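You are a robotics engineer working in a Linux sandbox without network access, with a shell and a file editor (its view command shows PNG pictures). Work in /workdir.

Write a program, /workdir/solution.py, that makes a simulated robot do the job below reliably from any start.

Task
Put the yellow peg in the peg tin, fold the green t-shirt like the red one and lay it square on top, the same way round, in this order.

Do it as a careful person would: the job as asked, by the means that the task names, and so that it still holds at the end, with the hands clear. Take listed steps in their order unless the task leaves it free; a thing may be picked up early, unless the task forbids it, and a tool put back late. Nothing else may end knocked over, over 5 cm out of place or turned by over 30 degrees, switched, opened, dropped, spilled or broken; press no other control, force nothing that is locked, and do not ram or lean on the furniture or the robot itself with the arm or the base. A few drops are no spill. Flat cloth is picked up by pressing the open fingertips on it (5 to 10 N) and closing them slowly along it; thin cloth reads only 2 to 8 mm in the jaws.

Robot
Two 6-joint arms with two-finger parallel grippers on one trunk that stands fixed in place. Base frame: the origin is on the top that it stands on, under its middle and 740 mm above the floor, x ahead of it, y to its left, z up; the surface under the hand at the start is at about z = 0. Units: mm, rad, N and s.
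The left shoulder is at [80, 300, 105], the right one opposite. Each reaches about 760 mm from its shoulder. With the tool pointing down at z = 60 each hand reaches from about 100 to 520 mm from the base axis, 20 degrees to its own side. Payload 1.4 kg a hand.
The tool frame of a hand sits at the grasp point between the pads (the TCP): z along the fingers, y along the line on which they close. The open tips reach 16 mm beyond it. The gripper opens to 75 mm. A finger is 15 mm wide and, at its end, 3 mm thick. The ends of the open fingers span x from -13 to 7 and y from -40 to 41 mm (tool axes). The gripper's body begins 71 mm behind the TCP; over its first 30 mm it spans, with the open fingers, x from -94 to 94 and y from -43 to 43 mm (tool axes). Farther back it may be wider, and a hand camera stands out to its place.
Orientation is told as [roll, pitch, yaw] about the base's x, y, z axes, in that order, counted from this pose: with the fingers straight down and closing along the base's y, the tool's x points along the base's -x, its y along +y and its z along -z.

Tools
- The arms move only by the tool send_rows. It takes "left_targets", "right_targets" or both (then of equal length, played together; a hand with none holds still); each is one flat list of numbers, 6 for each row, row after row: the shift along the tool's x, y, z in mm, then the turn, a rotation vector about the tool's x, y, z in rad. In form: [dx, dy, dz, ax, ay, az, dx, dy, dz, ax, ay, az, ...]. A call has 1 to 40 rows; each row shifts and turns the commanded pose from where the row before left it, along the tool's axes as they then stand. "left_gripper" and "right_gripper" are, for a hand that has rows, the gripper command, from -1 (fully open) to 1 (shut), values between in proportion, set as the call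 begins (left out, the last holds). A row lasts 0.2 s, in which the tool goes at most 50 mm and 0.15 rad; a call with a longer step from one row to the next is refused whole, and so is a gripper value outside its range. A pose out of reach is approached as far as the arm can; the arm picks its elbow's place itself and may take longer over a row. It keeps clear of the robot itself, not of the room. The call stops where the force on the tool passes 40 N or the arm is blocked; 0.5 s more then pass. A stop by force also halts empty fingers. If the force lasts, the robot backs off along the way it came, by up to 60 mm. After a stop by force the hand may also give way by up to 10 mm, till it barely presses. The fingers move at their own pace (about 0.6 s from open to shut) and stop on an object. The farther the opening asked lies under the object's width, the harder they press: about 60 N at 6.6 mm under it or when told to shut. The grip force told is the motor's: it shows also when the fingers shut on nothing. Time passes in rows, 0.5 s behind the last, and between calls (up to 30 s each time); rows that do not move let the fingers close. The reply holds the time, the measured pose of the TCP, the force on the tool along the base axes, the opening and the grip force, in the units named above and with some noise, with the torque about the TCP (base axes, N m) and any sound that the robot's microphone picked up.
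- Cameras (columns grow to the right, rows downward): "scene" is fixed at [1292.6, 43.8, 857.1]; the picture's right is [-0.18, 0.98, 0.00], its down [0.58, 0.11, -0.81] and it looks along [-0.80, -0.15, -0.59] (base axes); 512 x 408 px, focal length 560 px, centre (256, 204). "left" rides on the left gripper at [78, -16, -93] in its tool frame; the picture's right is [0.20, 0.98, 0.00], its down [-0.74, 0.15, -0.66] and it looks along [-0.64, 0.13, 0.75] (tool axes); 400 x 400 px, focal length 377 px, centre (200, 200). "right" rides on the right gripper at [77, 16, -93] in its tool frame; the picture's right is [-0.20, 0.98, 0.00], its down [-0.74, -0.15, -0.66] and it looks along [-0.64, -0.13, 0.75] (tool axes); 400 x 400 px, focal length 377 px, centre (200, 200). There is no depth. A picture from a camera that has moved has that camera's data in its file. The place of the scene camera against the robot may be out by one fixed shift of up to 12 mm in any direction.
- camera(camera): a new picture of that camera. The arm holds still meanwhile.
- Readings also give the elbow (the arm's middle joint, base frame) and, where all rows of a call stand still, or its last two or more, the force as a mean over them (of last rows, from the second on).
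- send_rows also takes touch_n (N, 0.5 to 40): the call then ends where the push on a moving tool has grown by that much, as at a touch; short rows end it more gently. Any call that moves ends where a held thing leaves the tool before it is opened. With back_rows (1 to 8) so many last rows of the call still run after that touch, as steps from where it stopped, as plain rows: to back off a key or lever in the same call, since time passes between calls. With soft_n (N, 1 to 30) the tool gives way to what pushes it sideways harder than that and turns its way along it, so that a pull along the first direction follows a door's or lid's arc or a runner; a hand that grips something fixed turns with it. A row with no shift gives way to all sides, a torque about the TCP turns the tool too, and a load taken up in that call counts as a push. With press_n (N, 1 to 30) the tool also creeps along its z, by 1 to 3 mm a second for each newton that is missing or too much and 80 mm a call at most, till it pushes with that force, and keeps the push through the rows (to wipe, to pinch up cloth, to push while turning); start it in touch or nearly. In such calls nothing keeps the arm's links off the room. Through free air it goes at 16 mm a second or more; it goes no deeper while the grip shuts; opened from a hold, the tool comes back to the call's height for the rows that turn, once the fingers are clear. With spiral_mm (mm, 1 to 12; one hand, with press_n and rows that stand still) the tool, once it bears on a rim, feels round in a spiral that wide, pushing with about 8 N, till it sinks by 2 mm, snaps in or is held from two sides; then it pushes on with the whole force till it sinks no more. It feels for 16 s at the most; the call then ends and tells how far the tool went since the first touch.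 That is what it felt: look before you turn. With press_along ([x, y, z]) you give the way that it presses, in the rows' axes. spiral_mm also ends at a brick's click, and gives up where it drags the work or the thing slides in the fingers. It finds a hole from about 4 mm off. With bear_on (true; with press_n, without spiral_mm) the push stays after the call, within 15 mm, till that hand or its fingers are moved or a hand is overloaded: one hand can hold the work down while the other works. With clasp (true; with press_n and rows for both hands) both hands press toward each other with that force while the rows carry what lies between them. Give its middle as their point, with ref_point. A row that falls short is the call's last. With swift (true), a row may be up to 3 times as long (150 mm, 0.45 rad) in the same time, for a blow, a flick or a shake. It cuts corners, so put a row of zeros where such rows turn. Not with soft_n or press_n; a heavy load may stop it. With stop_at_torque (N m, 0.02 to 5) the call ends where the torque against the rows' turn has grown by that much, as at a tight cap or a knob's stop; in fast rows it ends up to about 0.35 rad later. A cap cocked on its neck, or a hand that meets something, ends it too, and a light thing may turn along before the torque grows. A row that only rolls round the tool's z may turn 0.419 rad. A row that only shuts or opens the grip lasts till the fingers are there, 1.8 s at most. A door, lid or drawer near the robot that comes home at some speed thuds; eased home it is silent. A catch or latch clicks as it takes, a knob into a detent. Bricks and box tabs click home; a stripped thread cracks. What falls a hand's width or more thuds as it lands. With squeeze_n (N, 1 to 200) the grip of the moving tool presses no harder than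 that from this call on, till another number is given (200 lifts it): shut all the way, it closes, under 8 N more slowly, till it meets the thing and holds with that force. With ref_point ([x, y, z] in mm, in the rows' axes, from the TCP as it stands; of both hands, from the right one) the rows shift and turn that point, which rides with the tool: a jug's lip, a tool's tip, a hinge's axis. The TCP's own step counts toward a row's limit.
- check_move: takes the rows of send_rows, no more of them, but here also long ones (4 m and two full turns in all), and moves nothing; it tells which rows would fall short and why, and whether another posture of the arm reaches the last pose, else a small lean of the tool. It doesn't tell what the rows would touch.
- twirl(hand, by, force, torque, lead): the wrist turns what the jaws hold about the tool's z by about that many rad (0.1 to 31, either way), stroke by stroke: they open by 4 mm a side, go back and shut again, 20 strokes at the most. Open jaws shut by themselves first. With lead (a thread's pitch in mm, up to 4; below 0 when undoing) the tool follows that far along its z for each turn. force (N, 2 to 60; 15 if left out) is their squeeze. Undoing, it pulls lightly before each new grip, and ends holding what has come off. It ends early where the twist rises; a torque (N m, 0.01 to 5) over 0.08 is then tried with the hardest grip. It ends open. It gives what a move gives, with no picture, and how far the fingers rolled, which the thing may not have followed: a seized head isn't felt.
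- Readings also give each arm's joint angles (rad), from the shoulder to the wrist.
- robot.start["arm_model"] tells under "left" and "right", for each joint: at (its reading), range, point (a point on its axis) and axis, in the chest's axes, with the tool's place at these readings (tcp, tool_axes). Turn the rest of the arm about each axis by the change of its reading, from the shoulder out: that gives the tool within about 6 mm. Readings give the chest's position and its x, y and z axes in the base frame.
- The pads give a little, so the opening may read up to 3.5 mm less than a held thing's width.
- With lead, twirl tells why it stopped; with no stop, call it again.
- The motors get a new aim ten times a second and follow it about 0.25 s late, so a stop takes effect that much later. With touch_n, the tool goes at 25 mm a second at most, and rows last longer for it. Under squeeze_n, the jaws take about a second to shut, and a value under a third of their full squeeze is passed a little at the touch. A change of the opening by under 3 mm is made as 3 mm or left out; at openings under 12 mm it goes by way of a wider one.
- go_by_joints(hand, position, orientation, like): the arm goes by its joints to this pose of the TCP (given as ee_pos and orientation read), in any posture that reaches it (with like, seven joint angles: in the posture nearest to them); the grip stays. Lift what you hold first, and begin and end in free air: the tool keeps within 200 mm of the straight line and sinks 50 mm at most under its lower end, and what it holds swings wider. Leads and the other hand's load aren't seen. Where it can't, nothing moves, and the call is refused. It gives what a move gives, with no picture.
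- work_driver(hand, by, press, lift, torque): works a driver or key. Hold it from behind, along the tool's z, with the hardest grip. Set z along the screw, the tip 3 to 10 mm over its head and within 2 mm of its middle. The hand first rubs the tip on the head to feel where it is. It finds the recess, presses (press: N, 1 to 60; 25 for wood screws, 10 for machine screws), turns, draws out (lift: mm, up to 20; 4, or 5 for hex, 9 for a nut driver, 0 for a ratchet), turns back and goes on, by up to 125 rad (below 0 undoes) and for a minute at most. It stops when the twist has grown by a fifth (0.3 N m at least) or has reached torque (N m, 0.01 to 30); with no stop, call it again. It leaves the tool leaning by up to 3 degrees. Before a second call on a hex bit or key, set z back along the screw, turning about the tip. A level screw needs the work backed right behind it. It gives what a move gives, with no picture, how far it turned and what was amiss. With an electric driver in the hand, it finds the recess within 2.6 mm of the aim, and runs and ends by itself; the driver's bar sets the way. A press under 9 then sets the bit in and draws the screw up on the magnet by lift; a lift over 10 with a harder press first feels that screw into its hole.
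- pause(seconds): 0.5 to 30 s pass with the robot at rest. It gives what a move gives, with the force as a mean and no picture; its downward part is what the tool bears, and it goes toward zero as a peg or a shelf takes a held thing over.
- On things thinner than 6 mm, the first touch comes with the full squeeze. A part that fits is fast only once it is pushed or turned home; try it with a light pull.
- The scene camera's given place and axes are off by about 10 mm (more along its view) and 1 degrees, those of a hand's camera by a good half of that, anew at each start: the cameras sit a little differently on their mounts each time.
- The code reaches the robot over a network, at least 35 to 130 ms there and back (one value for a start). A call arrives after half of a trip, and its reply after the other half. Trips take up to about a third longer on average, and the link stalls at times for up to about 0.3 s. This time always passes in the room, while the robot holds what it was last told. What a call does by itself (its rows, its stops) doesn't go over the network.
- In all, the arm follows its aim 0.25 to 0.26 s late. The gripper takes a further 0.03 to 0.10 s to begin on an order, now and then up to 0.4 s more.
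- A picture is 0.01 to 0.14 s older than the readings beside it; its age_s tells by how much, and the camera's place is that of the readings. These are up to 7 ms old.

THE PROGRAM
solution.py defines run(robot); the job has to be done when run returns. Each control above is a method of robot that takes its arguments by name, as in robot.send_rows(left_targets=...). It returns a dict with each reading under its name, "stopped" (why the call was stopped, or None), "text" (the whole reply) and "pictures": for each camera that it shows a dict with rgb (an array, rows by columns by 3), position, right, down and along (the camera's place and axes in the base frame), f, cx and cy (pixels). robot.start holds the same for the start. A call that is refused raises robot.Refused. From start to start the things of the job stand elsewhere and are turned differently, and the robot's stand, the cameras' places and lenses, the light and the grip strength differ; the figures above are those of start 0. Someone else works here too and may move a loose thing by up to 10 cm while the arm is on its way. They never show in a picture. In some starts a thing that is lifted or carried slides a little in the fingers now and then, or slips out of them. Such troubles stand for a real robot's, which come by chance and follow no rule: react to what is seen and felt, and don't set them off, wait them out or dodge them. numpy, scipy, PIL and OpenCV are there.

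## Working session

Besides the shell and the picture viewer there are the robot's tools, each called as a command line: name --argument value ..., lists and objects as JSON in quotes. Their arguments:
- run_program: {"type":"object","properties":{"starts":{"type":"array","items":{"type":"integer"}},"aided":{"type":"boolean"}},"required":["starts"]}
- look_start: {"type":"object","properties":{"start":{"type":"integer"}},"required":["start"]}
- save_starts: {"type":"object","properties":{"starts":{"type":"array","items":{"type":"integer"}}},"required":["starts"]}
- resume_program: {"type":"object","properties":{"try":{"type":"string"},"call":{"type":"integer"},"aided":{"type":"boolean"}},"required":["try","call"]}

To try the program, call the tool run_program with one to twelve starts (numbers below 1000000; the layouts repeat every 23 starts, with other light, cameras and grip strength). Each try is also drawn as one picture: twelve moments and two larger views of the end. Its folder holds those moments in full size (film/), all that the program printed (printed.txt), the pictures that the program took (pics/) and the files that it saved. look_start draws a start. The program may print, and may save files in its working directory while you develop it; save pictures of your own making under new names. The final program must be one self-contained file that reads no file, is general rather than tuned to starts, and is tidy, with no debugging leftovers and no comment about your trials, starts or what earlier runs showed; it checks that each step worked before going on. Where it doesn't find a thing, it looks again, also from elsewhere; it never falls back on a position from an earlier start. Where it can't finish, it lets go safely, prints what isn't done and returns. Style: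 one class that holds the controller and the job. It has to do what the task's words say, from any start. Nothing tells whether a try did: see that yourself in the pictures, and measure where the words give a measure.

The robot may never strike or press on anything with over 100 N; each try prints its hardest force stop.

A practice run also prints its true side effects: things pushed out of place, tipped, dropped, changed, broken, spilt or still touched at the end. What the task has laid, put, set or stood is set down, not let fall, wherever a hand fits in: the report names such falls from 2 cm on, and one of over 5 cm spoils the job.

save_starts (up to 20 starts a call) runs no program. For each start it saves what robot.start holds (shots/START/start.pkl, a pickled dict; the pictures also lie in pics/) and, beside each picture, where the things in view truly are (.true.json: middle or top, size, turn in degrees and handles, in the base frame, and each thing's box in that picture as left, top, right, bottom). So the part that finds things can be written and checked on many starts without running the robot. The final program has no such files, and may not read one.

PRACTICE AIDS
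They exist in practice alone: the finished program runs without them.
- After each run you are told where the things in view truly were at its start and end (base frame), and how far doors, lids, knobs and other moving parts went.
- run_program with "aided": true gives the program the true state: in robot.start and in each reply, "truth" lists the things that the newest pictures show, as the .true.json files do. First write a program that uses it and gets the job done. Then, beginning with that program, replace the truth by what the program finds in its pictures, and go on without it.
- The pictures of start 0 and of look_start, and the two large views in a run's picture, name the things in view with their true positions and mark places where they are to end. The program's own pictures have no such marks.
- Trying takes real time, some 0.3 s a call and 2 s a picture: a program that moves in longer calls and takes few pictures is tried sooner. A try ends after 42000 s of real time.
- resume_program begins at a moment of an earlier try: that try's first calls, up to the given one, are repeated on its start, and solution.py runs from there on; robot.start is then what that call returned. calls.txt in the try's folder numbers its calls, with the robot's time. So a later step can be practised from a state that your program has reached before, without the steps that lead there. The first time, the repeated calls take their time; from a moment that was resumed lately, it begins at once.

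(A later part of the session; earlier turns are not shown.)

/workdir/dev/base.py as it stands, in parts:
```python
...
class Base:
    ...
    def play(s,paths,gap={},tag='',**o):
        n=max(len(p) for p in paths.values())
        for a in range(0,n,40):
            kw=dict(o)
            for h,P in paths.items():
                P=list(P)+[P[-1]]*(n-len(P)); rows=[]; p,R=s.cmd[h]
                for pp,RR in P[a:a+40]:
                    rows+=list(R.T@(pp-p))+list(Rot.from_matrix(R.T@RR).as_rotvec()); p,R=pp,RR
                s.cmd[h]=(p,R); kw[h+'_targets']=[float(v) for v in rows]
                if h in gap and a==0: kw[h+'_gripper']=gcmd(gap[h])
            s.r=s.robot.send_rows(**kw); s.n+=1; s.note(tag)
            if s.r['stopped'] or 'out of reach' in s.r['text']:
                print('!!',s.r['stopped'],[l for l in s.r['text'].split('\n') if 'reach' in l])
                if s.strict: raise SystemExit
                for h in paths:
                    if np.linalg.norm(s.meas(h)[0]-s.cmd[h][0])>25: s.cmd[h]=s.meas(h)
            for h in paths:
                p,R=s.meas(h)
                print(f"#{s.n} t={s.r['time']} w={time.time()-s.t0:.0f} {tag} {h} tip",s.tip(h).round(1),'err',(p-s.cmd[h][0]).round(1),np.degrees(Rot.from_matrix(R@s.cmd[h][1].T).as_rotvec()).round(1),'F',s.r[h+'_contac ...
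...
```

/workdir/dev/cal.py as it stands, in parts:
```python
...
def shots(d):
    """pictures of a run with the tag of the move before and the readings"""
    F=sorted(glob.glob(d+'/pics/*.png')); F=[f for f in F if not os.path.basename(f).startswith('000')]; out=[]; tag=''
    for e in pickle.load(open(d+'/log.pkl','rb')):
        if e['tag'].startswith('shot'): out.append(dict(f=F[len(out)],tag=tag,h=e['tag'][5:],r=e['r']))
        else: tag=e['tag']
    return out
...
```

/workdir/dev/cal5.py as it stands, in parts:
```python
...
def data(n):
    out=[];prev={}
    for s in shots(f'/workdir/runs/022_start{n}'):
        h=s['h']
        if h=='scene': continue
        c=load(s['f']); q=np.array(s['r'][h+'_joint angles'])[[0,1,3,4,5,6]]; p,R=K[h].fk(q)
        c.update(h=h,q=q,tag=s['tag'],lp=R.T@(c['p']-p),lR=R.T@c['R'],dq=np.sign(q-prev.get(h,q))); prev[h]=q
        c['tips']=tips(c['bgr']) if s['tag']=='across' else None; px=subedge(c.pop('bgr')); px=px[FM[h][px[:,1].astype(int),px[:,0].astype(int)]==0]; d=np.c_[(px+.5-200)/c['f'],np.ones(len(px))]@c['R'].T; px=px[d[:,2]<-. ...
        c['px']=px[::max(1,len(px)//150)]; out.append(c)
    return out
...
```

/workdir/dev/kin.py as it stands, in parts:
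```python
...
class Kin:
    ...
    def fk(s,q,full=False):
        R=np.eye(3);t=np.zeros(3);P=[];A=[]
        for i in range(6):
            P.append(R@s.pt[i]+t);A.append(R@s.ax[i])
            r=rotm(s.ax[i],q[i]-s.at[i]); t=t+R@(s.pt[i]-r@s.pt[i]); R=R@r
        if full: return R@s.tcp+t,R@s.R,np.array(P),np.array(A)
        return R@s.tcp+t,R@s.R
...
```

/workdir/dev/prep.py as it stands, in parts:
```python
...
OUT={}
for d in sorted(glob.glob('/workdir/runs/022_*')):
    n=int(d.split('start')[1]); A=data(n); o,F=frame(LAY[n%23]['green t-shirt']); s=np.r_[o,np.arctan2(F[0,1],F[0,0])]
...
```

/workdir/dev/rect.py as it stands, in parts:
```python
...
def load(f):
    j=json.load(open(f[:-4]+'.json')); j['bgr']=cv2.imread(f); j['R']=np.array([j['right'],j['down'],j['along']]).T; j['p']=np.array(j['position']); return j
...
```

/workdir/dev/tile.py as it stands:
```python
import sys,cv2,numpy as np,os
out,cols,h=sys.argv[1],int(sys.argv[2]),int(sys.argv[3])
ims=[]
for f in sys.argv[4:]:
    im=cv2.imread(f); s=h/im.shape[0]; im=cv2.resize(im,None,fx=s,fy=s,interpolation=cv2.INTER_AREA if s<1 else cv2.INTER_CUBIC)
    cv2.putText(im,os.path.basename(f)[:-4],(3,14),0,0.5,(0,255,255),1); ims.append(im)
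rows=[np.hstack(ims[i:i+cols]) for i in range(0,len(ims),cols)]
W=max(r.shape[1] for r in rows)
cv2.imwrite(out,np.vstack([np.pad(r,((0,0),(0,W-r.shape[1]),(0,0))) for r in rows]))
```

```bash
cd /workdir; cat runs/010_start187/solution.py; cat runs/010_start187/out.txt | cut -c1-200; ls runs/010_start187 runs/010_start187/pics; for d in 015_start187 020_start187; do ls runs/$d/pics | tr '\n' ' '; echo; cut -c1-220 runs/$d/out.txt; done
```

```text
import sys; sys.path.insert(0,'/workdir/dev')
from base import *
F=94.5
def arc(a,b,peak,n=12,z0=14,z1=16):
    a,b=np.array(a,float),np.array(b,float); out=[]
    for t in np.linspace(0,np.pi,n+1)[1:]:
        w=(1-np.cos(t))/2; p=a+(b-a)*w; z=z0+(z1-z0)*w
        out.append((p[0],p[1],z+(peak-z)*np.sin(t),w))
    return out
class J(Base):
    def reframe(s,i):
        g=s.thing('green t-shirt'); s.o=np.array(g['neck'][:2]); c=np.array(g['own_corners'])[1-i if i<2 else slice(0,2),:2]
        if i==2: c=c.mean(0)
        c=c-s.o; a=np.arctan2(c[1],c[0])+[1,-1,0][i]*np.arctan2(166.5,434.5)
        s.e=np.array([np.cos(a),np.sin(a)]); s.nv=np.array([-s.e[1],s.e[0]]); s.yaw=np.degrees(a); print('frame',s.o,round(s.yaw,1))
    def view(s,h,u=250,v=0):
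        return s.jpath(h,s.view_q(h,s.W(u,v,0),35,SG[h]))
    def pinch(s,h,P,opening,depth,other=None):
        path=s.jpath(h,s.ik(h,P(60))); path+=s.line(path[-1],P(14),25); path+=s.line(path[-1],P(depth),12)
        s.play({h:path},{h:opening},'approach'); s.shot(h)
        s.play({h:[P(depth-0.2*i) for i in range(1,5)]},{h:0},'close')
    def side(s,h,k):
        sg=SG[h]; o='right' if sg>0 else 'left'
        a=(137,222) if k==2 else (139,226); op=40 if k==2 else 36
        b=(a[0]-17,2*F-a[1]+22); y0=-25 if k==3 else 0; tilt=35 if k==4 else 0
        P=lambda u,v,z,w=0: s.aim(h,s.W(u,sg*v,z),s.yaw+sg*y0*(1-2*w),-8,sg*tilt*w)
        s.pinch(h,lambda z:P(*a,z),op,-8)
        n={1:4,2:6}.get(k,9)
        W=[P(*a,14)]+[P(*w) for w in arc(a,b,58,n=n)]
        s.play({h:W if n<9 else s.dense(h,W)},tag='arc',**({'swift':True} if n<9 else {})); s.shot(o)
        Q=lambda dv,z:P(b[0],b[1]-dv,z,1)
        W=[Q(3,17),Q(9,17)]+([Q(12,40),Q(14,70)] if k==5 else [Q(25,18),Q(45,22),Q(60,35),Q(65,70)])
        s.play({h:s.dense(h,W)},{h:18},'release')
        s.play({h:s.jpath(h,s.ik(h,pose([330,380*sg,130],0,-15)))},tag='away'); s.shot(o); s.gshow()
    def cross(s,kind,peak,n):
        h='left'
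        a,b=((10,0),(425,0)) if kind=='B' else ((426,0),(12,0))
        P=lambda u,v,z,w=0: s.aim(h,s.W(u,v,z),s.yaw-90,-10 if kind=='B' else -30+20*w)
        s.pinch(h,lambda z:P(*a,z),40,-8 if kind=='B' else -12)
        W=[P(*a,16)]+[P(*w) for w in arc(a,b,peak,n=n,z1=24)]
        if n<9: s.play({h:s.dense(h,W,145,.44)},tag='arc',swift=True)
        else:
            s.play({h:s.dense(h,W[:n*2//3+1])},tag='arc'); s.shot('right','scene')
            s.play({h:s.dense(h,W[n*2//3+1:])},tag='arc')
        s.shot('right'); d=1 if kind=='B' else -0.3
        Q=lambda du,z:P(b[0]+d*du,0,z,1)
        s.play({h:s.dense(h,[Q(3,24),Q(9,24),Q(25,25),Q(40,35),Q(45,80)])},{h:18},'release')
        s.play({h:s.jpath(h,s.ik(h,pose([330,380,130],0,-15)))},tag='away'); s.shot('right','scene'); s.gshow()
    def carry(s,kind,tilt):
        h='left'; d=1 if kind=='B' else -1; u=217-d*3+d*8
        g=s.thing('green t-shirt'); print(g)
        P=lambda du,z: s.aim(h,s.W(u+d*du,0,z),s.yaw-90,-8,0)
        def P(du,z,t=tilt):
            R=Rot.from_rotvec(np.r_[s.nv,0]*np.radians(-d*t)).as_matrix()@rpy(np.radians([0,-8,s.yaw-90])); e=np.degrees(Rot.from_matrix(R@R0).as_euler('xyz'))
            return s.aim(h,s.W(u+d*du,0,z),e[2],e[1],e[0])
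        up=25*np.sin(np.radians(tilt))
        s.pinch(h,lambda z:P(0,z+up),50,-8); s.shot('right')
        s.play({h:s.dense(h,[P(0,30),P(15,70,0),P(50,140,0),P(90,210,0),P(110,270,0)])},tag='lift'); s.shot('right','scene')
        r=s.red; a=np.radians(r['yaw']-90); e=np.array([np.cos(a),np.sin(a),0]); c=np.r_[r['centre'][:2],0]
        t0=s.W(u+d*110,0,270); t1=c-e*135+[0,0,275]; y0=s.yaw-90; y1=r['yaw']
        s.play({h:s.dense(h,[s.aim(h,t0+(t1-t0)*w,y0+(y1-y0)*w,0) for w in np.linspace(0,1,25)[1:]])},tag='turn'); s.shot('right','scene')
        W=[s.aim(h,c+e*x+[0,0,z],y1,0) for x,z in((-100,258),(-60,238),(-20,212),(20,180),(55,140),(80,105),(97,72),(104,52))]
        s.play({h:s.dense(h,W)},tag='lay'); s.shot('right','scene')
        W=[s.aim(h,c+e*x+[0,0,z],y1,0) for x,z in((107,52),(113,52),(130,54),(145,62),(150,100))]
        s.play({h:s.dense(h,W)},{h:24},'release')
        s.play({h:s.jpath(h,s.view_q(h,c+[0,0,50],30,-1))},tag='view'); s.shot('left','scene'); s.gshow(); print(s.thing('green t-shirt'),s.thing('folded red t-shirt'))
    def go(s):
        s.frame(); k=(s.start-3)//23
        s.red=pickle.load(open('/workdir/dev/layouts.pkl','rb'))[3]['folded red t-shirt']
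        s.play({'right':s.view('right',260,100)},tag='view'); s.shot('right'); s.gshow()
        s.side('left',k%6); s.reframe(0)
        s.play({'right':s.jpath('right',s.ik('right',pose([300,-250,130],0,-15)))},tag='down')
        s.play({'left':s.view('left',260,-60)},tag='view'); s.shot('left')
        s.side('right',k%6); s.reframe(2)
        s.play({'left':s.jpath('left',s.ik('left',pose([300,330,130],0,-15)))},tag='down')
        s.play({'right':s.jpath('right',s.view_q('right',s.W(230,40,0),48,-1))},tag='view'); s.shot('right')
        kind,peak,n=[('B',60,15),('B',110,15),('B',170,15),('B',110,6),('A',60,15),('A',110,15),('A',170,15),('A',110,6),('B',80,6),('B',170,6),('B',85,15),('A',80,6)][k]
        s.cross(kind,peak,n); s.carry(kind,[10,30][k%2] if kind=='B' else 0)
def run(robot): J(robot).go()
#1 t=6.0 w=25 view right tip [224.2 -80.3 395.5] err [ 0.8  4.1 -2.4] [ 0.3  1.  -0.1] F [1.6, 0.4, 0.5] gap 75.1 
   shirt [[532.0, 208.0, 2.0], [523.0, -125.0, 2.0], [174.0, -201.0, 3.0], [189.0, 303.0, 2.0]] neck [93.0, 54.0, 2.0] top 8.0 open 1.0
#3 t=8.4 w=90 approach left tip [239.3 270.4   4.5] err [ 2.9 -1.5 12.5] [-0.3 -0.3 -0.2] F [-1.5, 0.6, 14.5] gap 40.0 
#5 t=14.6 w=572 close left tip [240.1 273.8   4.6] err [ 3.6  1.7 13.4] [ 0.5 -0.7  0. ] F [1.1, -0.9, 15.1] gap 3.4 
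#6 t=16.6 w=712 arc left tip [212.   44.3  15.5] err [-0.5  4.7 -0.4] [ 0.3  0.5 -0.1] F [-0.5, 3.0, 0.7] gap 3.2 
#8 t=18.4 w=809 release left tip [209.7 -25.1  71.3] err [-1.   0.5  1.4] [-0.6  0.3 -0.2] F [-2.2, 5.7, -2.2] gap 18.4 
#9 t=21.1 w=821 away left tip [332.1 380.6 128.8] err [ 2.2  0.5 -1.2] [0.1 0.4 0.3] F [0.4, 0.1, 0.4] gap 18.4 
   shirt [[524.0, 97.0, 7.0], [510.0, -110.0, 2.0], [166.0, -176.0, 1.0], [176.0, 16.0, 19.0]] neck [93.0, 80.0, 2.0] top 22.0 open 0.78
frame [93. 80.] -3.5
#11 t=26.7 w=843 down right tip [ 300.  -250.4  133.7] err [-0.1 -0.3  3.6] [-0.5 -0.3  0.4] F [1.8, 1.8, 3.2] gap 75.1 
#12 t=30.1 w=855 view left tip [210.3 110.4 378.1] err [ 6.2  0.9 -3.9] [ 0.7 -0.2  0.3] F [-0.2, -0.3, -3.4] gap 18.4 
#14 t=32.3 w=885 approach right tip [ 217.5 -147.2    2.5] err [ 1.4  2.6 10.5] [ 0.9 -0.1  0.2] F [-0.6, -1.1, 9.9] gap 39.8 
#16 t=34.9 w=1017 close right tip [ 220.  -137.6    2.4] err [ 3.8 11.5 11.2] [ 3.4 -0.3  0.2] F [-1.9, -1.4, 11.3] gap 3.2 
#17 t=36.9 w=1127 arc right tip [214.1  82.4  21.1] err [ 0.7 -1.2  5.2] [0.2 0.3 0.1] F [-3.2, -7.0, -0.3] gap 3.2 
#19 t=38.8 w=1203 release right tip [219.3 146.3  68. ] err [ 2.  -2.1 -1.9] [-0.2  0.5 -0.1] F [-3.3, -8.9, -3.8] gap 18.2 
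#20 t=42.6 w=1216 away right tip [ 329.9 -379.9  131.2] err [0.  0.2 1.2] [-0.4  0.6 -0.4] F [4.5, -1.8, 3.7] gap 18.2 
   shirt [[519.0, 91.0, 8.0], [509.0, 1.0, 7.0], [179.0, 120.0, 26.0], [178.0, 28.0, 21.0]] neck [91.0, 63.0, 2.0] top 26.0 open 0.51
frame [91. 63.] -2.3
#22 t=46.0 w=1227 down left tip [301.1 327.1 134.3] err [ 0.9 -2.8  4.2] [-0.4 -0.7  0.2] F [0.8, 0.0, 1.9] gap 18.4 
#23 t=51.6 w=1244 view right tip [221.6 -95.6 366.5] err [-0.1  0.9 -3.2] [ 0.2  0.5 -0.4] F [2.0, -0.9, -4.3] gap 18.2 
#25 t=55.4 w=1281 approach left tip [100.3  61.8  10. ] err [-0.7 -0.6 18. ] [-0.6  0.   0.4] F [-0.8, -1.4, 17.0] gap 40.1 
#27 t=61.6 w=1518 close left tip [111.6  59.5   9.8] err [ 9.7 -2.8 18.5] [-1.  -3.4  0.3] F [0.4, 0.8, 16.4] gap 2.3 
#28 t=63.6 w=1604 arc left tip [513.8  42.   32.2] err [-2.  -3.8  8.1] [-0.4 -0.5  0.4] F [-9.5, 4.8, -2.4] gap 2.2 
#30 t=65.2 w=1671 release left tip [558.3  42.5  73.3] err [-2.2 -1.8 -6.6] [0.4 0.7 0.4] F [4.8, -3.5, 1.2] gap 18.2 
#31 t=68.2 w=1684 away left tip [333.2 378.2 129.5] err [ 3.1 -1.7 -0.5] [-0.1 -0.1 -0.7] F [5.0, 1.1, 2.7] gap 18.2 
   shirt [[524.0, 92.0, 8.0], [515.0, 1.0, 7.0], [357.0, 94.0, 9.0], [417.0, 4.0, 21.0]] neck [487.0, 47.0, 11.0] top 66.0 open 0.25
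{'name': 'green t-shirt', 'centre': [407.0, 51.0, 16.0], 'corners': [[327.0, -25.0, 23.0], [518.0, -39.0, 11.0], [523.0, 146.0, 2.0], [328.0, 146.0, 14.0]], 'top_z': 66.0, 'own_corners': [[524.0, 92.0
#34 t=72.0 w=1737 approach left tip [316.2  53.3   9.7] err [ 3.1 -0.6 13.3] [-0.9 -0.7  0.5] F [-1.1, -1.3, 10.1] gap 50.2 
#36 t=74.0 w=1863 close left tip [324.2  49.2  11.3] err [10.6 -4.5 15.5] [-1.5 -2.9  0.1] F [0.4, -0.3, 6.8] gap 3.4 
#38 t=76.5 w=1967 lift left tip [421.9  46.9 271.9] err [-0.8 -2.8  1.9] [-0.1  0.3  0.3] F [-1.0, 0.1, -1.9] gap 3.4 
#41 t=82.2 w=2110 turn left tip [313.4 428.6 274.6] err [ 0.4  0.3 -0.4] [ 0.3  0.5 -1. ] F [0.9, -1.1, 0.7] gap 3.2 
#44 t=85.1 w=2171 lay left tip [542.3 486.   60.7] err [-2.8 -0.2  8.7] [ 0.  -0.7 -0.7] F [-2.4, -0.9, 1.0] gap 3.2 
#47 t=86.9 w=2209 release left tip [586.7 500.3  86.4] err [ -2.4   3.1 -13.4] [-0.5  1.8  0.2] F [6.4, 2.5, -0.1] gap 24.3 
#48 t=93.3 w=2224 view left tip [276.4 418.2 357.3] err [ 1.9 -0.2  1.7] [-1.  -1.1  0.3] F [0.5, 0.4, 3.0] gap 24.3 
   shirt [[364.0, 394.0, 60.0], [362.0, 447.0, 50.0], [526.0, 438.0, 50.0], [429.0, 496.0, 67.0]] neck [359.0, 432.0, 70.0] top 98.0 open 0.23
{'name': 'green t-shirt', 'centre': [465.0, 458.0, 60.0], 'corners': [[348.0, 466.0, 68.0], [385.0, 342.0, 52.0], [574.0, 405.0, 54.0], [516.0, 552.0, 60.0]], 'top_z': 98.0, 'own_corners': [[364.0, 39
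runs/010_start187:
calls.txt
film
film.png
log.pkl
out.txt
pics
printed.txt
solution.py

runs/010_start187/pics:
000_left.json
000_left.png
000_right.json
000_right.png
000_scene.json
000_scene.png
003_right.json
003_right.png
005_left.json
005_left.png
009_right.json
009_right.png
013_right.json
013_right.png
017_left.json
017_left.png
020_right.json
020_right.png
023_left.json
023_left.png
027_left.json
027_left.png
032_right.json
032_right.png
034_left.json
034_left.png
038_right.json
038_right.png
042_right.json
042_right.png
043_scene.json
043_scene.png
045_left.json
045_left.png
048_right.json
048_right.png
050_right.json
050_right.png
051_scene.json
051_scene.png
054_right.json
054_right.png
055_scene.json
055_scene.png
057_right.json
057_right.png
058_scene.json
058_scene.png
062_left.json
062_left.png
063_scene.json
063_scene.png
031_scene.json 031_scene.png 036_scene.json 036_scene.png 041_left.json 041_left.png 042_right.json 042_right.png 046_scene.json 046_scene.png 048_scene.json 048_scene.png 049_left.json 049_left.png 054_right.json 054_right.png 055_scene.json 055_scene.png 060_right.json 060_right.png 063_right.json 063_right.png 067_right.json 067_right.png 068_scene.json 068_scene.png 
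variant 0 18:22:26
frame [91. 63.] -2.3
#24 t=48.4 w=7 go left tip [430.   54.2  67.1] err [-0.6  5.  -2.9] [-0.6  0.3 -0.3] F [-8.6, 6.4, -4.2] gap 75.1 
#25 t=50.1 w=22 press left tip [430.4  47.5   5. ] err [-0.4 -1.7 13. ] [-0.4 -0.4  0.1] F [5.6, -2.4, 8.0] gap 74.9 
#26 t=52.7 w=73 slide left tip [509.3  38.2  63.5] err [ -6.   -1.5 -16.2] [1.3 1.9 0.3] F [-5.6, 2.3, -3.9] gap 75.1 
   shirt [[587.0, 76.0, 8.0], [571.0, -6.0, 7.0], [246.0, 119.0, 24.0], [243.0, 27.0, 21.0]] neck [153.0, 65.0, 2.0] top 25.0 open 0.52
frame [153.  65.] -4.0
#28 t=55.9 w=84 go left tip [240.  154.5  69.2] err [-1.6 -2.8 -0.5] [1.7 0.6 0.4] F [2.1, -1.5, 1.7] gap 46.1 
#29 t=58.9 w=94 go right tip [229.6 -41.   71.1] err [ 1.5 -2.5  1.2] [-0.2 -0.4 -0.4] F [3.2, 3.3, 1.6] gap 46.3 
#30 t=61.2 w=115 press left tip [181.7 117.1  11.8] err [ 11.4 -14.   19.1] [-4.5 -3.2 -0.5] F [-2.8, 1.9, 13.3] gap 45.7 
#30 t=61.2 w=115 press right tip [162.7  11.9   9.8] err [ 2.4 14.8 17.1] [ 3.8 -1.6  1. ] F [-0.4, -2.4, 7.8] gap 46.1 
#33 t=63.3 w=163 close left tip [193.  107.9  14.4] err [ 22.1 -22.7  22.2] [-6.6 -5.9 -0.6] F [-2.3, 1.3, 12.7] gap 4.0 
#33 t=63.3 w=163 close right tip [167.3  17.7  10.5] err [ 6.7 20.3 18.4] [ 5.1 -2.7  0.8] F [0.7, -0.8, 7.8] gap 3.8 
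#34 t=66.0 w=224 arc left tip [466.4 109.5  83.4] err [-1.2 -1.4  2.7] [-0.9 -1.  -0.9] F [-7.4, 1.8, -2.8] gap 3.8 
#34 t=66.0 w=224 arc right tip [453.5 -18.7  82.9] err [-4.5  5.8  2.1] [ 0.9 -1.   0.8] F [-6.9, -2.6, -3.4] gap 3.8 
#36 t=67.7 w=269 arc left tip [557.5 101.5  25.5] err [-8.9 -2.4  3.5] [-0.4  1.4 -0.5] F [-12.0, 2.2, -0.8] gap 3.8 
#36 t=67.7 w=269 arc right tip [550.6 -21.5  31.9] err [-6.5  9.9  9.7] [ 1.  -0.2  1.2] F [-11.0, -4.0, -1.3] gap 3.8 
#39 t=69.9 w=329 release left tip [573.8 191.   82.2] err [ 0.9 -2.7 -7.9] [-0.6  0.7 -0.3] F [9.7, -0.1, 1.2] gap 19.8 
#39 t=69.9 w=329 release right tip [ 552.4 -113.5   86. ] err [ 1.6  7.8 -4.1] [ 0.4 -0.3  0.4] F [8.5, 1.3, 2.0] gap 19.6 
#40 t=73.0 w=348 away left tip [302.  329.3 129.6] err [ 1.9 -0.3 -0.4] [-1.2 -0.1 -1. ] F [4.0, -1.3, 3.8] gap 19.8 
#41 t=76.6 w=362 view right tip [ 277.3 -139.2  398. ] err [-1.9  1.  -0.2] [ 1.8 -0.1  0.7] F [0.5, 1.0, 3.2] gap 75.1 
   shirt [[594.0, 70.0, 7.0], [576.0, -12.0, 6.0], [512.0, 92.0, 8.0], [512.0, -6.0, 15.0]] neck [602.0, 33.0, 2.0] top 35.0 open 0.26
{'name': 'green t-shirt', 'centre': [493.0, 40.0, 13.0], 'corners': [[393.0, -38.0, 16.0], [597.0, -48.0, 29.0], [607.0, 116.0, 28.0], [407.0, 136.0, 6.0]], 'top_z': 35.0, 'own_corners': [[594.0, 70.0, 7.0], [576.0, -12.
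#44 t=80.7 w=374 go left tip [493.6  38.1  74.9] err [ 0.3 -1.4  4.8] [-1.6 -0.6  0.4] F [-0.5, 1.9, -0.9] gap 74.5 
#45 t=82.3 w=391 press left tip [493.6  40.1  13.5] err [ 0.4  0.1 13.5] [-0.1 -0.8 -0.3] F [-0.1, 1.0, 3.3] gap 74.5 
#46 t=85.3 w=530 turn left tip [431.1 102.5   9.9] err [ 9.2 -2.4  9.8] [ 0.  -1.8 -1.5] F [7.4, -3.8, 5.6] gap 74.5 
   shirt [[436.0, 206.0, 9.0], [514.0, 173.0, 6.0], [400.0, 129.0, 8.0], [494.0, 113.0, 15.0]] neck [472.0, 208.0, 2.0] top 37.0 open 0.27
#48 t=88.4 w=640 turn left tip [362.  163.2   9.7] err [11.3 -6.2  9.7] [-1.6 -2.1 -1.5] F [-0.8, -1.3, 3.6] gap 74.5 
   shirt [[266.0, 171.0, 9.0], [302.0, 248.0, 6.0], [342.0, 133.0, 8.0], [360.0, 227.0, 14.0]] neck [264.0, 207.0, 2.0] top 38.0 open 0.26
#50 t=89.6 w=672 up left tip [349.8 170.9  85.3] err [ 0.2  0.8 -4.7] [ 0.4  1.5 -1.1] F [-3.2, 0.0, -2.2] gap 74.5 
#51 t=91.8 w=676 away left tip [304.9 332.4 133.3] err [5.1 2.1 3.4] [ 1.2  0.8 -0.4] F [2.8, -0.8, 3.3] gap 74.5 
#52 t=93.0 w=679 view right tip [214.9 -77.1 401.9] err [-2.3 -1.  -3.1] [0.7 0.2 0.6] F [4.4, -2.2, -5.6] gap 75.1 
   shirt [[263.0, 171.0, 9.0], [297.0, 249.0, 6.0], [339.0, 134.0, 9.0], [356.0, 230.0, 15.0]] neck [262.0, 208.0, 2.0] top 35.0 open 0.27
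071_right.json 071_right.png 076_right.json 076_right.png 082_left.json 082_left.png 084_right.json 084_right.png 085_scene.json 085_scene.png 087_right.json 087_right.png 088_scene.json 088_scene.png 092_left.json 092_left.png 093_scene.json 093_scene.png 
variant 0 19:42:42
#53 t=94.0 w=3 view right tip [195.8 -45.9 458.3] err [-0.3 -0.4 -1. ] [-0.1 -0.   0.2] F [4.2, -1.4, -5.1] gap 75.1 
packet [360. 179.] -15.6 202 171 top 35.0 | to pile [-150. -253.] -29.6
#55 t=95.7 w=13 go left tip [358.8 179.6  73.3] err [-1.4  0.6  3.2] [-0.8 -0.7 -0. ] F [-6.2, 1.2, -1.9] gap 74.5 
#56 t=97.4 w=56 press left tip [361.8 177.8   9.2] err [ 1.7 -1.4 11.2] [-0.  -0.6 -0.1] F [2.4, -0.5, 8.0] gap 74.5 
#57 t=99.6 w=230 slide left tip [495.7 239.2   9.8] err [-10.1  -5.4  11.9] [-0.1  1.3 -1.1] F [-11.6, 0.5, 1.2] gap 74.5 
packet [493. 234.] 13.9 200 169 top 36.0 | to pile [  -8. -233.] -0.1
#59 t=101.0 w=302 up left tip [505.2 241.2  70.2] err [-0.7 -3.5 -9.7] [ 0.5  1.3 -0.7] F [11.0, -1.7, 2.8] gap 74.5 
packet [493. 234.] 13.9 200 169 top 36.0 | to pile [  -8. -233.] -0.1
#60 t=102.2 w=307 go left tip [478.9 302.   80.8] err [ 3.8 -2.2 -1.3] [ 1.   0.6 -0.8] F [5.8, 0.2, 0.7] gap 55.4 
#61 t=103.9 w=339 press left tip [475.1 304.3  14.2] err [-0.5  0.2 16.8] [-0.1 -1.1  0.4] F [0.5, 0.0, 10.9] gap 55.4 
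#62 t=106.0 w=481 close left tip [482.6 298.   13.9] err [ 6.6 -5.5 16.9] [-2.3 -2.9 -0.1] F [0.9, -0.3, 6.6] gap 6.8 
#64 t=108.3 w=635 drag left tip [438.4 451.4 183.4] err [-8.   0.  -1.6] [-0.3 -0.2  0.9] F [-5.5, -4.2, -5.4] gap 6.7 
[444.0, 461.0, 31.0]
#67 t=110.5 w=785 drag left tip [418.1 549.8  65.1] err [-4.3  1.2  7. ] [ 0.4 -0.8  1. ] F [1.1, 0.9, 3.1] gap 6.7 
[444.0, 461.0, 31.0]
#70 t=112.2 w=879 release left tip [407.3 580.4 112.1] err [-6.6 -2.1 -0. ] [ 0.3 -0.5  0.6] F [-5.5, -6.5, -3.1] gap 29.7 
#71 t=116.7 w=913 view left tip [271.  419.7 355.6] err [-3.8  1.2  0.2] [-1.2 -1.   1. ] F [0.3, 2.9, -0.8] gap 75.1 
packet [431. 494.] 17.7 186 180 top 80.0 | to pile [-5. 35.] 3.7
   shirt [[351.0, 432.0, 47.0], [346.0, 518.0, 48.0], [429.0, 442.0, 51.0], [403.0, 529.0, 59.0]] neck [332.0, 472.0, 43.0] top 80.0 open 0.26
[([444.0, 461.0, 31.0], 104.0), ([442.0, 463.0, 10.0], 102.0)]
```

```bash
cd /workdir; python3 - <<'E'
import pickle,numpy as np
L=pickle.load(open('dev/layouts.pkl','rb'))
for i in range(23):
    l=L[i]; g=l['green t-shirt']; c=np.array(g['own_corners'])[:,:2]; o=np.array(g['neck'][:2]); e=(c[0]+c[1])/2-o
    t=l['peg tin']; p=l['yellow peg']; r=l['folded red t-shirt']
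    print(i,'neck',o.round(),round(np.degrees(np.arctan2(e[1],e[0])),1),'tin',np.round(t['centre']),t['yaw'],'peg',np.round(p['centre']),p['yaw'],'pile',np.round(r['centre']),round(r['yaw']-90))
print(list(L[3].keys())); 
for k,v in L[3].items(): print(k,{a:b for a,b in v.items() if a!='box'})
X,pole=pickle.load(open('dev/coll.pkl','rb')); print(X.round(),pole)
import sys; sys.path.insert(0,'dev'); import coll; print(coll.link)
st=pickle.load(open('shots/3/start.pkl','rb')); print(st['arm_model']['left'])
E
```

```text
0 neck [216.  60.] 0.1 tin [ 386. -327.   18.] 112.0 peg [ 463. -185.    8.] -22.0 pile [502. 479.  31.] 8
1 neck [125.  80.] -2.4 tin [ 369. -279.   18.] 101.0 peg [ 559. -326.    8.] -97.0 pile [439. 394.  31.] -1
2 neck [134.  28.] -0.3 tin [ 428. -303.   18.] 96.0 peg [ 523. -414.    8.] -25.0 pile [320. 418.  31.] 6
3 neck [93. 54.] -1.6 tin [ 492. -324.   18.] 95.0 peg [ 563. -205.    8.] -58.0 pile [444. 461.  31.] 14
4 neck [155. 197.] -3.6 tin [ 326. -231.   18.] 99.0 peg [ 503. -175.    8.] -135.0 pile [460. 587.  31.] 34
5 neck [163. 133.] -0.6 tin [ 286. -239.   18.] 84.0 peg [ 425. -208.    8.] -144.0 pile [375. 580.  31.] 13
6 neck [258.  14.] 0.9 tin [ 359. -364.   18.] 106.0 peg [ 498. -290.    8.] -80.0 pile [366. 442.  31.] -20
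7 neck [145. 163.] -1.9 tin [ 326. -161.   18.] 94.0 peg [ 523. -215.    8.] -65.0 pile [422. 504.  31.] 12
8 neck [183. 148.] 1.9 tin [ 391. -140.   18.] 93.0 peg [ 462. -295.    8.] -125.0 pile [495. 546.  31.] 2
9 neck [126. 150.] -2.8 tin [ 307. -227.   18.] 50.0 peg [ 523. -134.    8.] 166.0 pile [226. 561.  31.] 17
10 neck [152. 134.] 2.4 tin [ 302. -185.   18.] 91.0 peg [ 453. -163.    8.] 39.0 pile [480. 574.  31.] 14
11 neck [143.   8.] 3.6 tin [ 385. -307.   18.] 68.0 peg [ 503. -252.    8.] 91.0 pile [362. 424.  31.] -9
12 neck [142.  42.] 3.6 tin [ 351. -311.   18.] 124.0 peg [ 511. -317.    8.] 84.0 pile [362. 487.  31.] -19
13 neck [128. 167.] 1.1 tin [ 308. -237.   18.] 71.0 peg [ 542. -146.    8.] 111.0 pile [388. 554.  31.] -11
14 neck [232.  61.] -4.2 tin [ 478. -224.   18.] 78.0 peg [ 489. -406.    8.] -56.0 pile [431. 445.  31.] 25
15 neck [123. 158.] -3.4 tin [ 347. -225.   18.] 119.0 peg [ 482. -188.    8.] 67.0 pile [231. 582.  31.] 11
16 neck [143. 148.] -0.2 tin [ 317. -258.   18.] 102.0 peg [ 473. -204.    8.] -53.0 pile [453. 532.  31.] 28
17 neck [152. 184.] -1.4 tin [ 469. -116.   18.] 96.0 peg [ 515. -236.    8.] 60.0 pile [321. 568.  31.] 6
18 neck [153. 129.] 4.4 tin [ 312. -202.   18.] 112.0 peg [ 427. -303.    8.] -94.0 pile [449. 556.  31.] -30
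19 neck [119.  45.] 4.7 tin [ 352. -314.   18.] 55.0 peg [ 509. -238.    8.] 66.0 pile [486. 396.  31.] 4
20 neck [122. 175.] -2.4 tin [ 404. -212.   18.] 94.0 peg [550. -78.   8.] 119.0 pile [381. 565.  31.] 1
21 neck [127. 183.] -4.5 tin [ 395. -203.   18.] 111.0 peg [565. -92.   8.] -67.0 pile [323. 544.  31.] -1
22 neck [136. 184.] -4.6 tin [ 262. -186.   18.] 66.0 peg [ 464. -291.    8.] -58.0 pile [467. 524.  31.] 8
['yellow peg', 'camp tin', 'green t-shirt', 'dolly peg', 'peg tin', 'folded red t-shirt', 'folded blue t-shirt', 'lamp battery', 'battery charger']
yellow peg {'name': 'yellow peg', 'centre': [563.0, -205.0, 8.0], 'size': [90.0, 16.0, 16.0], 'yaw': -58.0, 'tilt': 0, 'foot_top_z': [0.0, 16.0]}
camp tin {'name': 'camp tin', 'top': [492.0, -324.0, 4.0], 'size': [104.0, 129.0], 'yaw': 95.0}
green t-shirt {'name': 'green t-shirt', 'centre': [296.0, 48.0, 2.0], 'corners': [[174.0, -201.0, 3.0], [523.0, -125.0, 2.0], [532.0, 208.0, 2.0], [189.0, 303.0, 2.0]], 'top_z': 8.0, 'own_corners': [[532.0, 208.0, 2.0], [523.0, -125.0, 2.0], [174.0, -201.0, 3.0], [189.0, 303.0, 2.0]], 'lies_open': 1.0, 'neck': [93.0, 54.0, 2.0]}
dolly peg {'name': 'dolly peg', 'centre': [501.0, -361.0, 12.0], 'size': [90.0, 16.0, 16.0], 'yaw': -175.0, 'tilt': 0, 'foot_top_z': [4.0, 20.0]}
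peg tin {'name': 'peg tin', 'centre': [492.0, -324.0, 18.0], 'size': [110.0, 135.0, 35.0], 'yaw': 95.0, 'tilt': 0, 'foot_top_z': [0.0, 35.0]}
folded red t-shirt {'name': 'folded red t-shirt', 'centre': [444.0, 461.0, 31.0], 'size': [189.0, 229.0, 21.0], 'yaw': 104.0, 'tilt': 0, 'foot_top_z': [21.0, 42.0]}
folded blue t-shirt {'name': 'folded blue t-shirt', 'centre': [442.0, 463.0, 10.0], 'size': [189.0, 229.0, 21.0], 'yaw': 102.0, 'tilt': 0, 'foot_top_z': [-2.0, 22.0]}
lamp battery {'name': 'lamp battery', 'centre': [270.0, -700.0, 141.0], 'size': [40.0, 52.0, 42.0], 'yaw': 97.0, 'tilt': 0, 'foot_top_z': [120.0, 162.0]}
battery charger {'name': 'battery charger', 'centre': [440.0, -680.0, 150.0], 'size': [140.0, 120.0, 60.0], 'yaw': -90.0, 'tilt': 0, 'foot_top_z': [120.0, 180.0]}
[[  15.   -8.   25.   63.]
 [  30.  -16.   63.   39.]
 [  33.    5.   37.   48.]
 [  44.   -0.   96.   33.]
 [  67.   -1.  144.   33.]
 [  89.   -1.  192.   33.]
 [ 111.   -1.  240.   33.]
 [  63.   -1.   29.   33.]
 [ 126.   -1.   33.   33.]
 [ 189.   -2.   37.   33.]
 [   9.  -33.  -34.   20.]
 [  46.    5.  -62.   30.]
 [  67.   -5.  -88.   29.]
 [ -17.   -4.   35.   24.]
 [  15.  -11.  -16.   26.]
 [ -67.  -38.  -85.   20.]
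 [ -41.   11.  -81.   32.]
 [ -15.   66.  -69.   17.]
 [  -0.  -41.  -62.   13.]
 [  25.  -11. -104.   14.]
 [  80.  -18. -117.    7.]
 [  -5.   -3.  -46.   24.]
 [  -1.   -1.   -5.   19.]] 34.101591774531634
[0 0 1 1 1 1 1 2 2 2 3 3 3 5 5 6 6 6 6 6 6 6 6]
{'at': [0.00925, 0.43406, 0.0, 1.31196, 1.39766, 1.56399, 0.00942], 'range': [[-2.58309, 3.01942], [-1.53589, 2.05949], [0.0, 0.0], [0.03491, 3.05433], [-1.53589, 1.53589], [0.03491, 3.10669], [-2.05949, 2.05949]], 'point': [[60.0, 300.0, -40.9], [80.0, 299.8, 0.0], [80.0, 299.8, 0.0], [191.0, 298.8, 239.6], [442.7, 296.5, 255.9], [482.1, 296.1, 181.8], [442.5, 296.2, 146.6]], 'axis': [[0.0, 0.0, -1.0], [0.0092, 1.0, 0.0], [0.0, 0.0, 0.0], [0.0092, 1.0, 0.0], [0.0092, 1.0, 0.0], [1.0, -0.0092, -0.0021], [0.0022, 0.0068, 1.0]], 'slides': [False, False, False, False, False, False, False], 'tcp': [398.2, 295.3, 15.7], 'tool_axes': [[-1.0, -0.0002, 0.0022], [-0.0002, 1.0, -0.0068], [-0.0022, -0.0068, -1.0]]}
```

```bash
cd /workdir; python3 dev/tile.py view/t.png 4 400 runs/010_start187/pics/032_right.png runs/010_start187/pics/020_right.png runs/010_start187/pics/023_left.png runs/015_start187/pics/054_right.png runs/015_start187/pics/067_right.png runs/020_start187/pics/071_right.png runs/020_start187/pics/076_right.png runs/020_start187/pics/092_left.png runs/020_start187/pics/093_scene.png runs/022_start299/pics/000_scene.png runs/020_start187/pics/082_left.png; ls runs/022_start299/pics | tr '\n' ' '; cat start0/pics/000_scene.true.json 2>/dev/null | head -30; ls start0 start0/pics
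```

```text
000_left.json 000_left.png 000_right.json 000_right.png 000_scene.json 000_scene.png 002_left.json 002_left.png 005_right.json 005_right.png 006_scene.json 006_scene.png 009_right.json 009_right.png 011_right.json 011_right.png 013_right.json 013_right.png 016_right.json 016_right.png 018_right.json 018_right.png 020_right.json 020_right.png 022_right.json 022_right.png 025_right.json 025_right.png 027_right.json 027_right.png 030_right.json 030_right.png 032_right.json 032_right.png 035_right.json 035_right.png 037_right.json 037_right.png 040_right.json 040_right.png 042_right.json 042_right.png 045_right.json 045_right.png 047_right.json 047_right.png 050_left.json 050_left.png 052_left.json 052_left.png 054_left.json 054_left.png 057_left.json 057_left.png 059_left.json 059_left.png 061_left.json 061_left.png 064_left.json 064_left.png 066_left.json 066_left.png 069_left.json 069_left.png 071_left.json 071_left.png 073_left.json 073_left.png 075_left.json 075_left.png 078_left.json 078_left.png 080_left.json 080_left.png start0:
pics

start0/pics:
000_left.json
000_left.png
000_right.json
000_right.png
000_scene.json
000_scene.png
```

View /workdir/view/t.png

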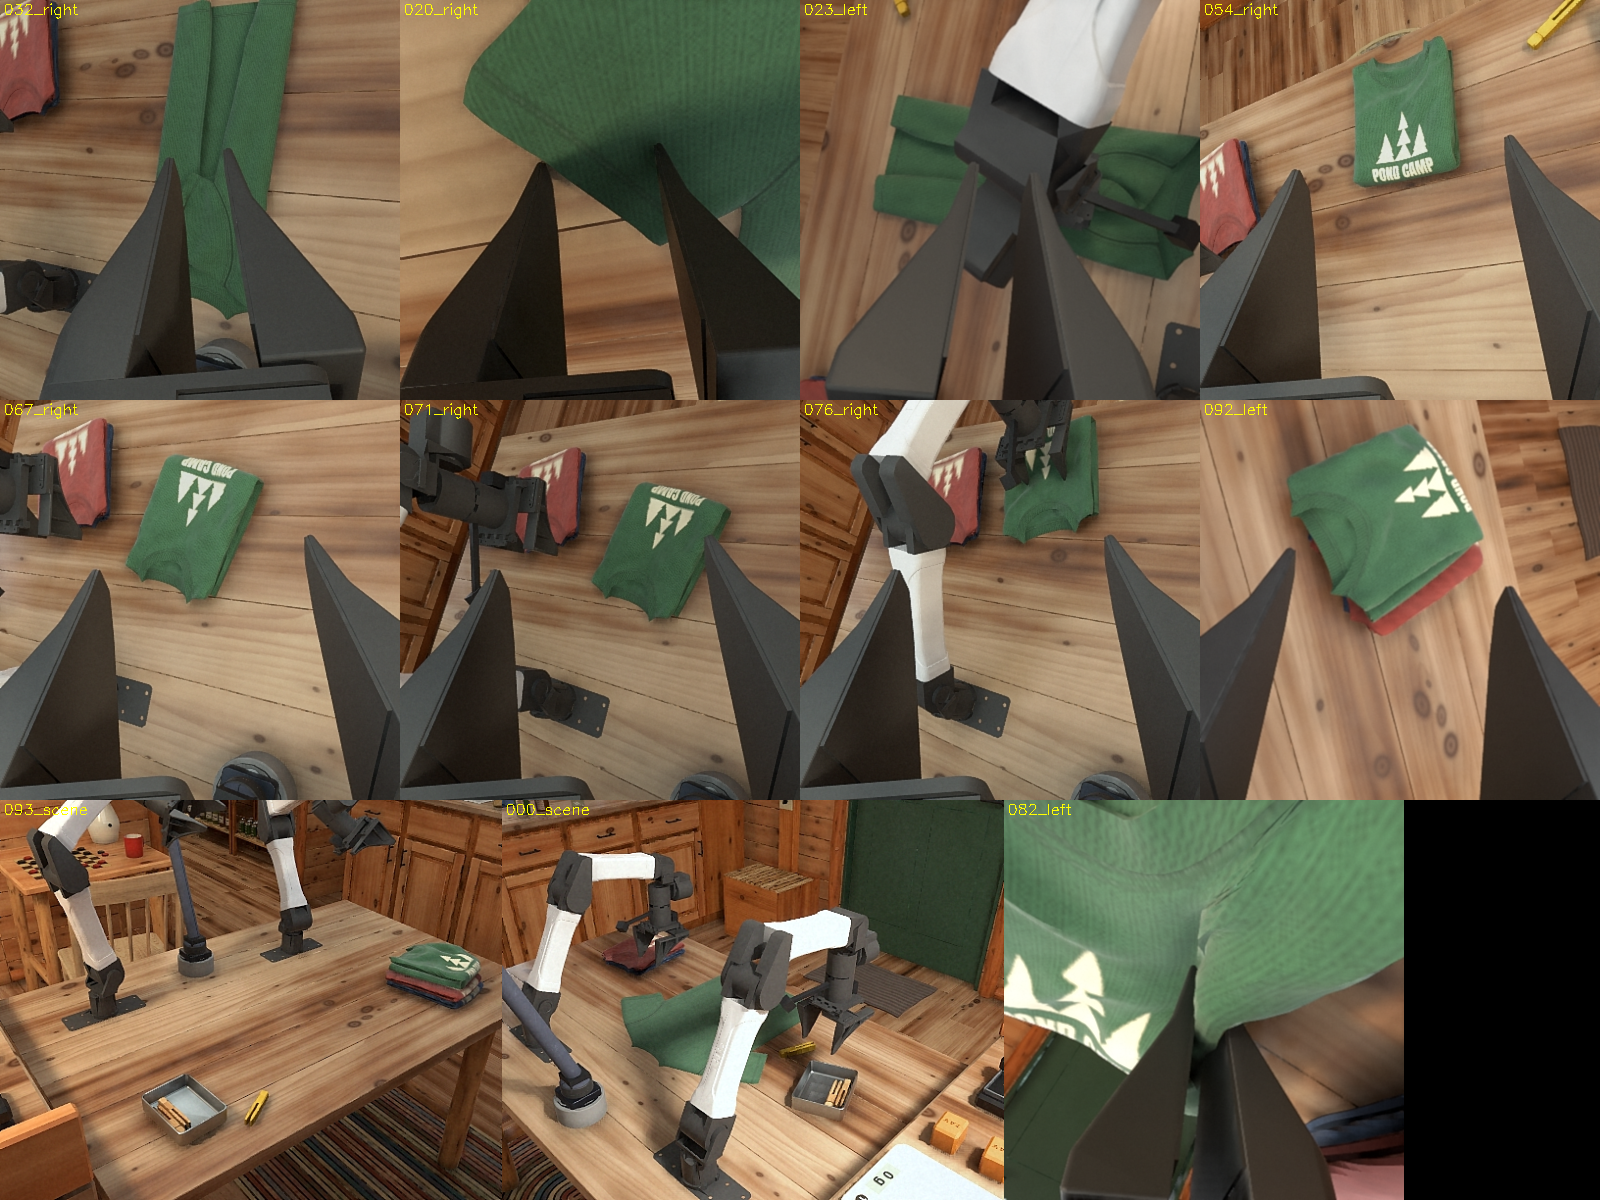

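```bash
cd /workdir; python3 - <<'E'
import pickle,glob,numpy as np,sys,collections
sys.path.insert(0,'dev')
from kin import *
seen=collections.Counter()
for f in sorted(glob.glob('runs/*/log.pkl')):
    try: L=pickle.load(open(f,'rb'))
    except Exception as e: continue
    for e in L:
        r=e['r']
        if r.get('stopped') or 'out of reach' in r.get('text',''):
            k=(str(r.get('stopped'))[:30])
            seen[k]+=1
            if seen[k]<3: print(f,e['tag'],repr(r.get('stopped')),'|',r['text'][:420].replace('\n',' / '))
print(seen)
st=pickle.load(open('shots/3/start.pkl','rb'))
for d in sorted(glob.glob('runs/022_*')):
    L=pickle.load(open(d+'/log.pkl','rb')); P=collections.defaultdict(list); E=[]
    for e in L:
        for t in e['r'].get('truth',[]) or []:
            if t['name'] in('yellow peg','peg tin','green t-shirt','folded red t-shirt'): P[t['name']].append(t['centre'][:2])
        for h in('left','right'):
            p,R=Kin(st,h).fk(np.array(e['r'][h+'_joint angles'])[[0,1,3,4,5,6]]); E.append(np.linalg.norm(p-e['r'][h+'_ee_pos']))
    print(d,{k:float(np.ptp(v,axis=0).max()) for k,v in P.items()},np.round([np.mean(E),np.max(E)],1), [l.split()[1] for l in open(d+'/out.txt') if l.startswith('skip')])
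print({k:(v if k!='rgb' else v.shape) for k,v in st['pictures']['left'].items()})
E
```

```text
runs/006_start164/log.pkl approach None | time: 8.7 / left_ee_pos: [231.8, 270.9, 19.7] / left_orientation: [-0.005, -0.145, -0.028] / left_contact_force: [-0.8, 2.1, 8.3] / left_ft_torque: [-0.21, 0.02, -0.03] / left_finger_gap: 44.9 / left_gripper_force: 0.0 / left_joint angles: [0.15, -0.271, 0.0, 2.471, 0.798, 1.583, 0.12] / left_elbow: [9.9, 308.0, 359.0] / left hand out of reach, approached as far as the arm can: row 9 (row 9: the arm would meet the robot's body; short 
runs/006_start233/log.pkl to None | time: 5.1 / left_ee_pos: [505.2, 202.7, 63.6] / left_orientation: [-0.007, -0.393, -0.03] / left_contact_force: [0.3, 0.5, 1.9] / left_ft_torque: [-0.04, 0.04, -0.04] / left_finger_gap: 45.1 / left_gripper_force: 0.1 / left_joint angles: [0.222, 0.536, 0.0, 1.393, 0.827, 1.637, 0.178] / left_elbow: [210.9, 266.1, 332.0] / right_ee_pos: [266.3, 200.5, 65.8] / right_orientation: [-0.028, -0.566, 0.93] / right_contact_force: [0.1, 0.7, 0.6] / 
runs/010_start3/log.pkl lift 'stopped in row 9 (left hand): the held thing left the tool; the commanded pose is now the measured one' | time: 77.1 / left_ee_pos: [425.8, 42.9, 301.4] / left_orientation: [0.485, -0.419, -1.73] / left_contact_force: [0.1, 0.5, -1.2] / left_ft_torque: [-0.19, -0.22, -0.02] / left_finger_gap: 0.0 / left_gripper_force: 38.5 / left_joint angles: [0.656, 0.494, 0.0, 0.543, 1.478, 1.477, -0.937] / left_elbow: [174.9, 211.0, 337.0] / right_ee_pos: [216.1, -102.6, 377.7] / right_orientation: [-0.452, 0.827, 3.04] / right_contact_force: [1.5, -0.4, 
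runs/012_start187/log.pkl press 'stopped in row 5 (left hand): the arm was blocked (arm near the other arm); the commanded pose is now the measured one' | time: 59.4 / left_ee_pos: [163.2, 144.2, 68.0] / left_orientation: [-0.007, -0.309, -1.627] / left_contact_force: [-2.3, 0.6, -1.5] / left_ft_torque: [0.02, -0.03, 0.03] / left_finger_gap: 46.1 / left_gripper_force: 0.1 / left_joint angles: [0.953, -0.415, 0.0, 2.365, 0.951, 1.375, -0.651] / left_elbow: [9.9, 369.8, 346.9] / left hand out of reach, approached as far as the arm can: row 5 (row 5: the arm would meet the other arm; short
runs/013_start187/log.pkl press 'stopped in row 5 (left hand): the arm was blocked (arm near the other arm); the commanded pose is now the measured one' | time: 59.4 / left_ee_pos: [166.0, 144.1, 68.7] / left_orientation: [-0.002, -0.311, -1.633] / left_contact_force: [-2.2, 1.2, -2.2] / left_ft_torque: [-0.03, -0.06, 0.0] / left_finger_gap: 46.1 / left_gripper_force: 0.1 / left_joint angles: [0.942, -0.412, 0.0, 2.361, 0.951, 1.374, -0.667] / left_elbow: [9.9, 369.1, 347.0] / left hand out of reach, approached as far as the arm can: row 5 (row 5: the arm would meet the other arm; short
Counter({'None': 38, 'stopped in row 5 (left hand): ': 2, 'stopped in row 9 (left hand): ': 1})
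runs/022_start299 {'yellow peg': 0.0, 'green t-shirt': 0.0, 'peg tin': 0.0, 'folded red t-shirt': 0.0} [0.4 0.7] []
runs/022_start300 {'yellow peg': 0.0, 'green t-shirt': 0.0, 'peg tin': 0.0, 'folded red t-shirt': 0.0} [0.4 0.8] []
runs/022_start301 {'yellow peg': 0.0, 'green t-shirt': 0.0, 'folded red t-shirt': 0.0, 'peg tin': 0.0} [0.4 1. ] []
runs/022_start303 {'yellow peg': 0.0, 'green t-shirt': 0.0, 'peg tin': 0.0, 'folded red t-shirt': 0.0} [0.4 1. ] []
runs/022_start304 {'yellow peg': 0.0, 'green t-shirt': 0.0, 'peg tin': 0.0, 'folded red t-shirt': 0.0} [0.4 0.8] []
runs/022_start305 {'yellow peg': 0.0, 'green t-shirt': 0.0, 'peg tin': 0.0, 'folded red t-shirt': 0.0} [0.4 0.9] []
runs/022_start308 {'yellow peg': 0.0, 'green t-shirt': 0.0, 'peg tin': 0.0, 'folded red t-shirt': 0.0} [0.4 0.8] []
runs/022_start309 {'yellow peg': 0.0, 'green t-shirt': 0.0, 'peg tin': 0.0, 'folded red t-shirt': 0.0} [0.4 0.8] []
runs/022_start312 {'yellow peg': 0.0, 'green t-shirt': 0.0, 'peg tin': 0.0, 'folded red t-shirt': 0.0} [0.4 0.9] []
runs/022_start316 {'yellow peg': 0.0, 'green t-shirt': 0.0, 'peg tin': 0.0, 'folded red t-shirt': 0.0} [0.4 1.1] []
runs/022_start319 {'yellow peg': 0.0, 'green t-shirt': 0.0, 'peg tin': 0.0, 'folded red t-shirt': 0.0} [0.4 0.8] []
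runs/022_start321 {'yellow peg': 0.0, 'green t-shirt': 0.0, 'peg tin': 0.0, 'folded red t-shirt': 0.0} [0.4 0.6] []
{'position': array([320.9, 279.5, 214.2]), 'right': array([-0.2019,  0.9793, -0.0077]), 'down': array([0.7402, 0.1577, 0.6537]), 'along': array([ 0.6414,  0.1262, -0.7568]), 'f': 376.9, 'cx': 200.0, 'cy': 200.0, 'age_s': 0.049, 'rgb': (400, 400, 3)}
```

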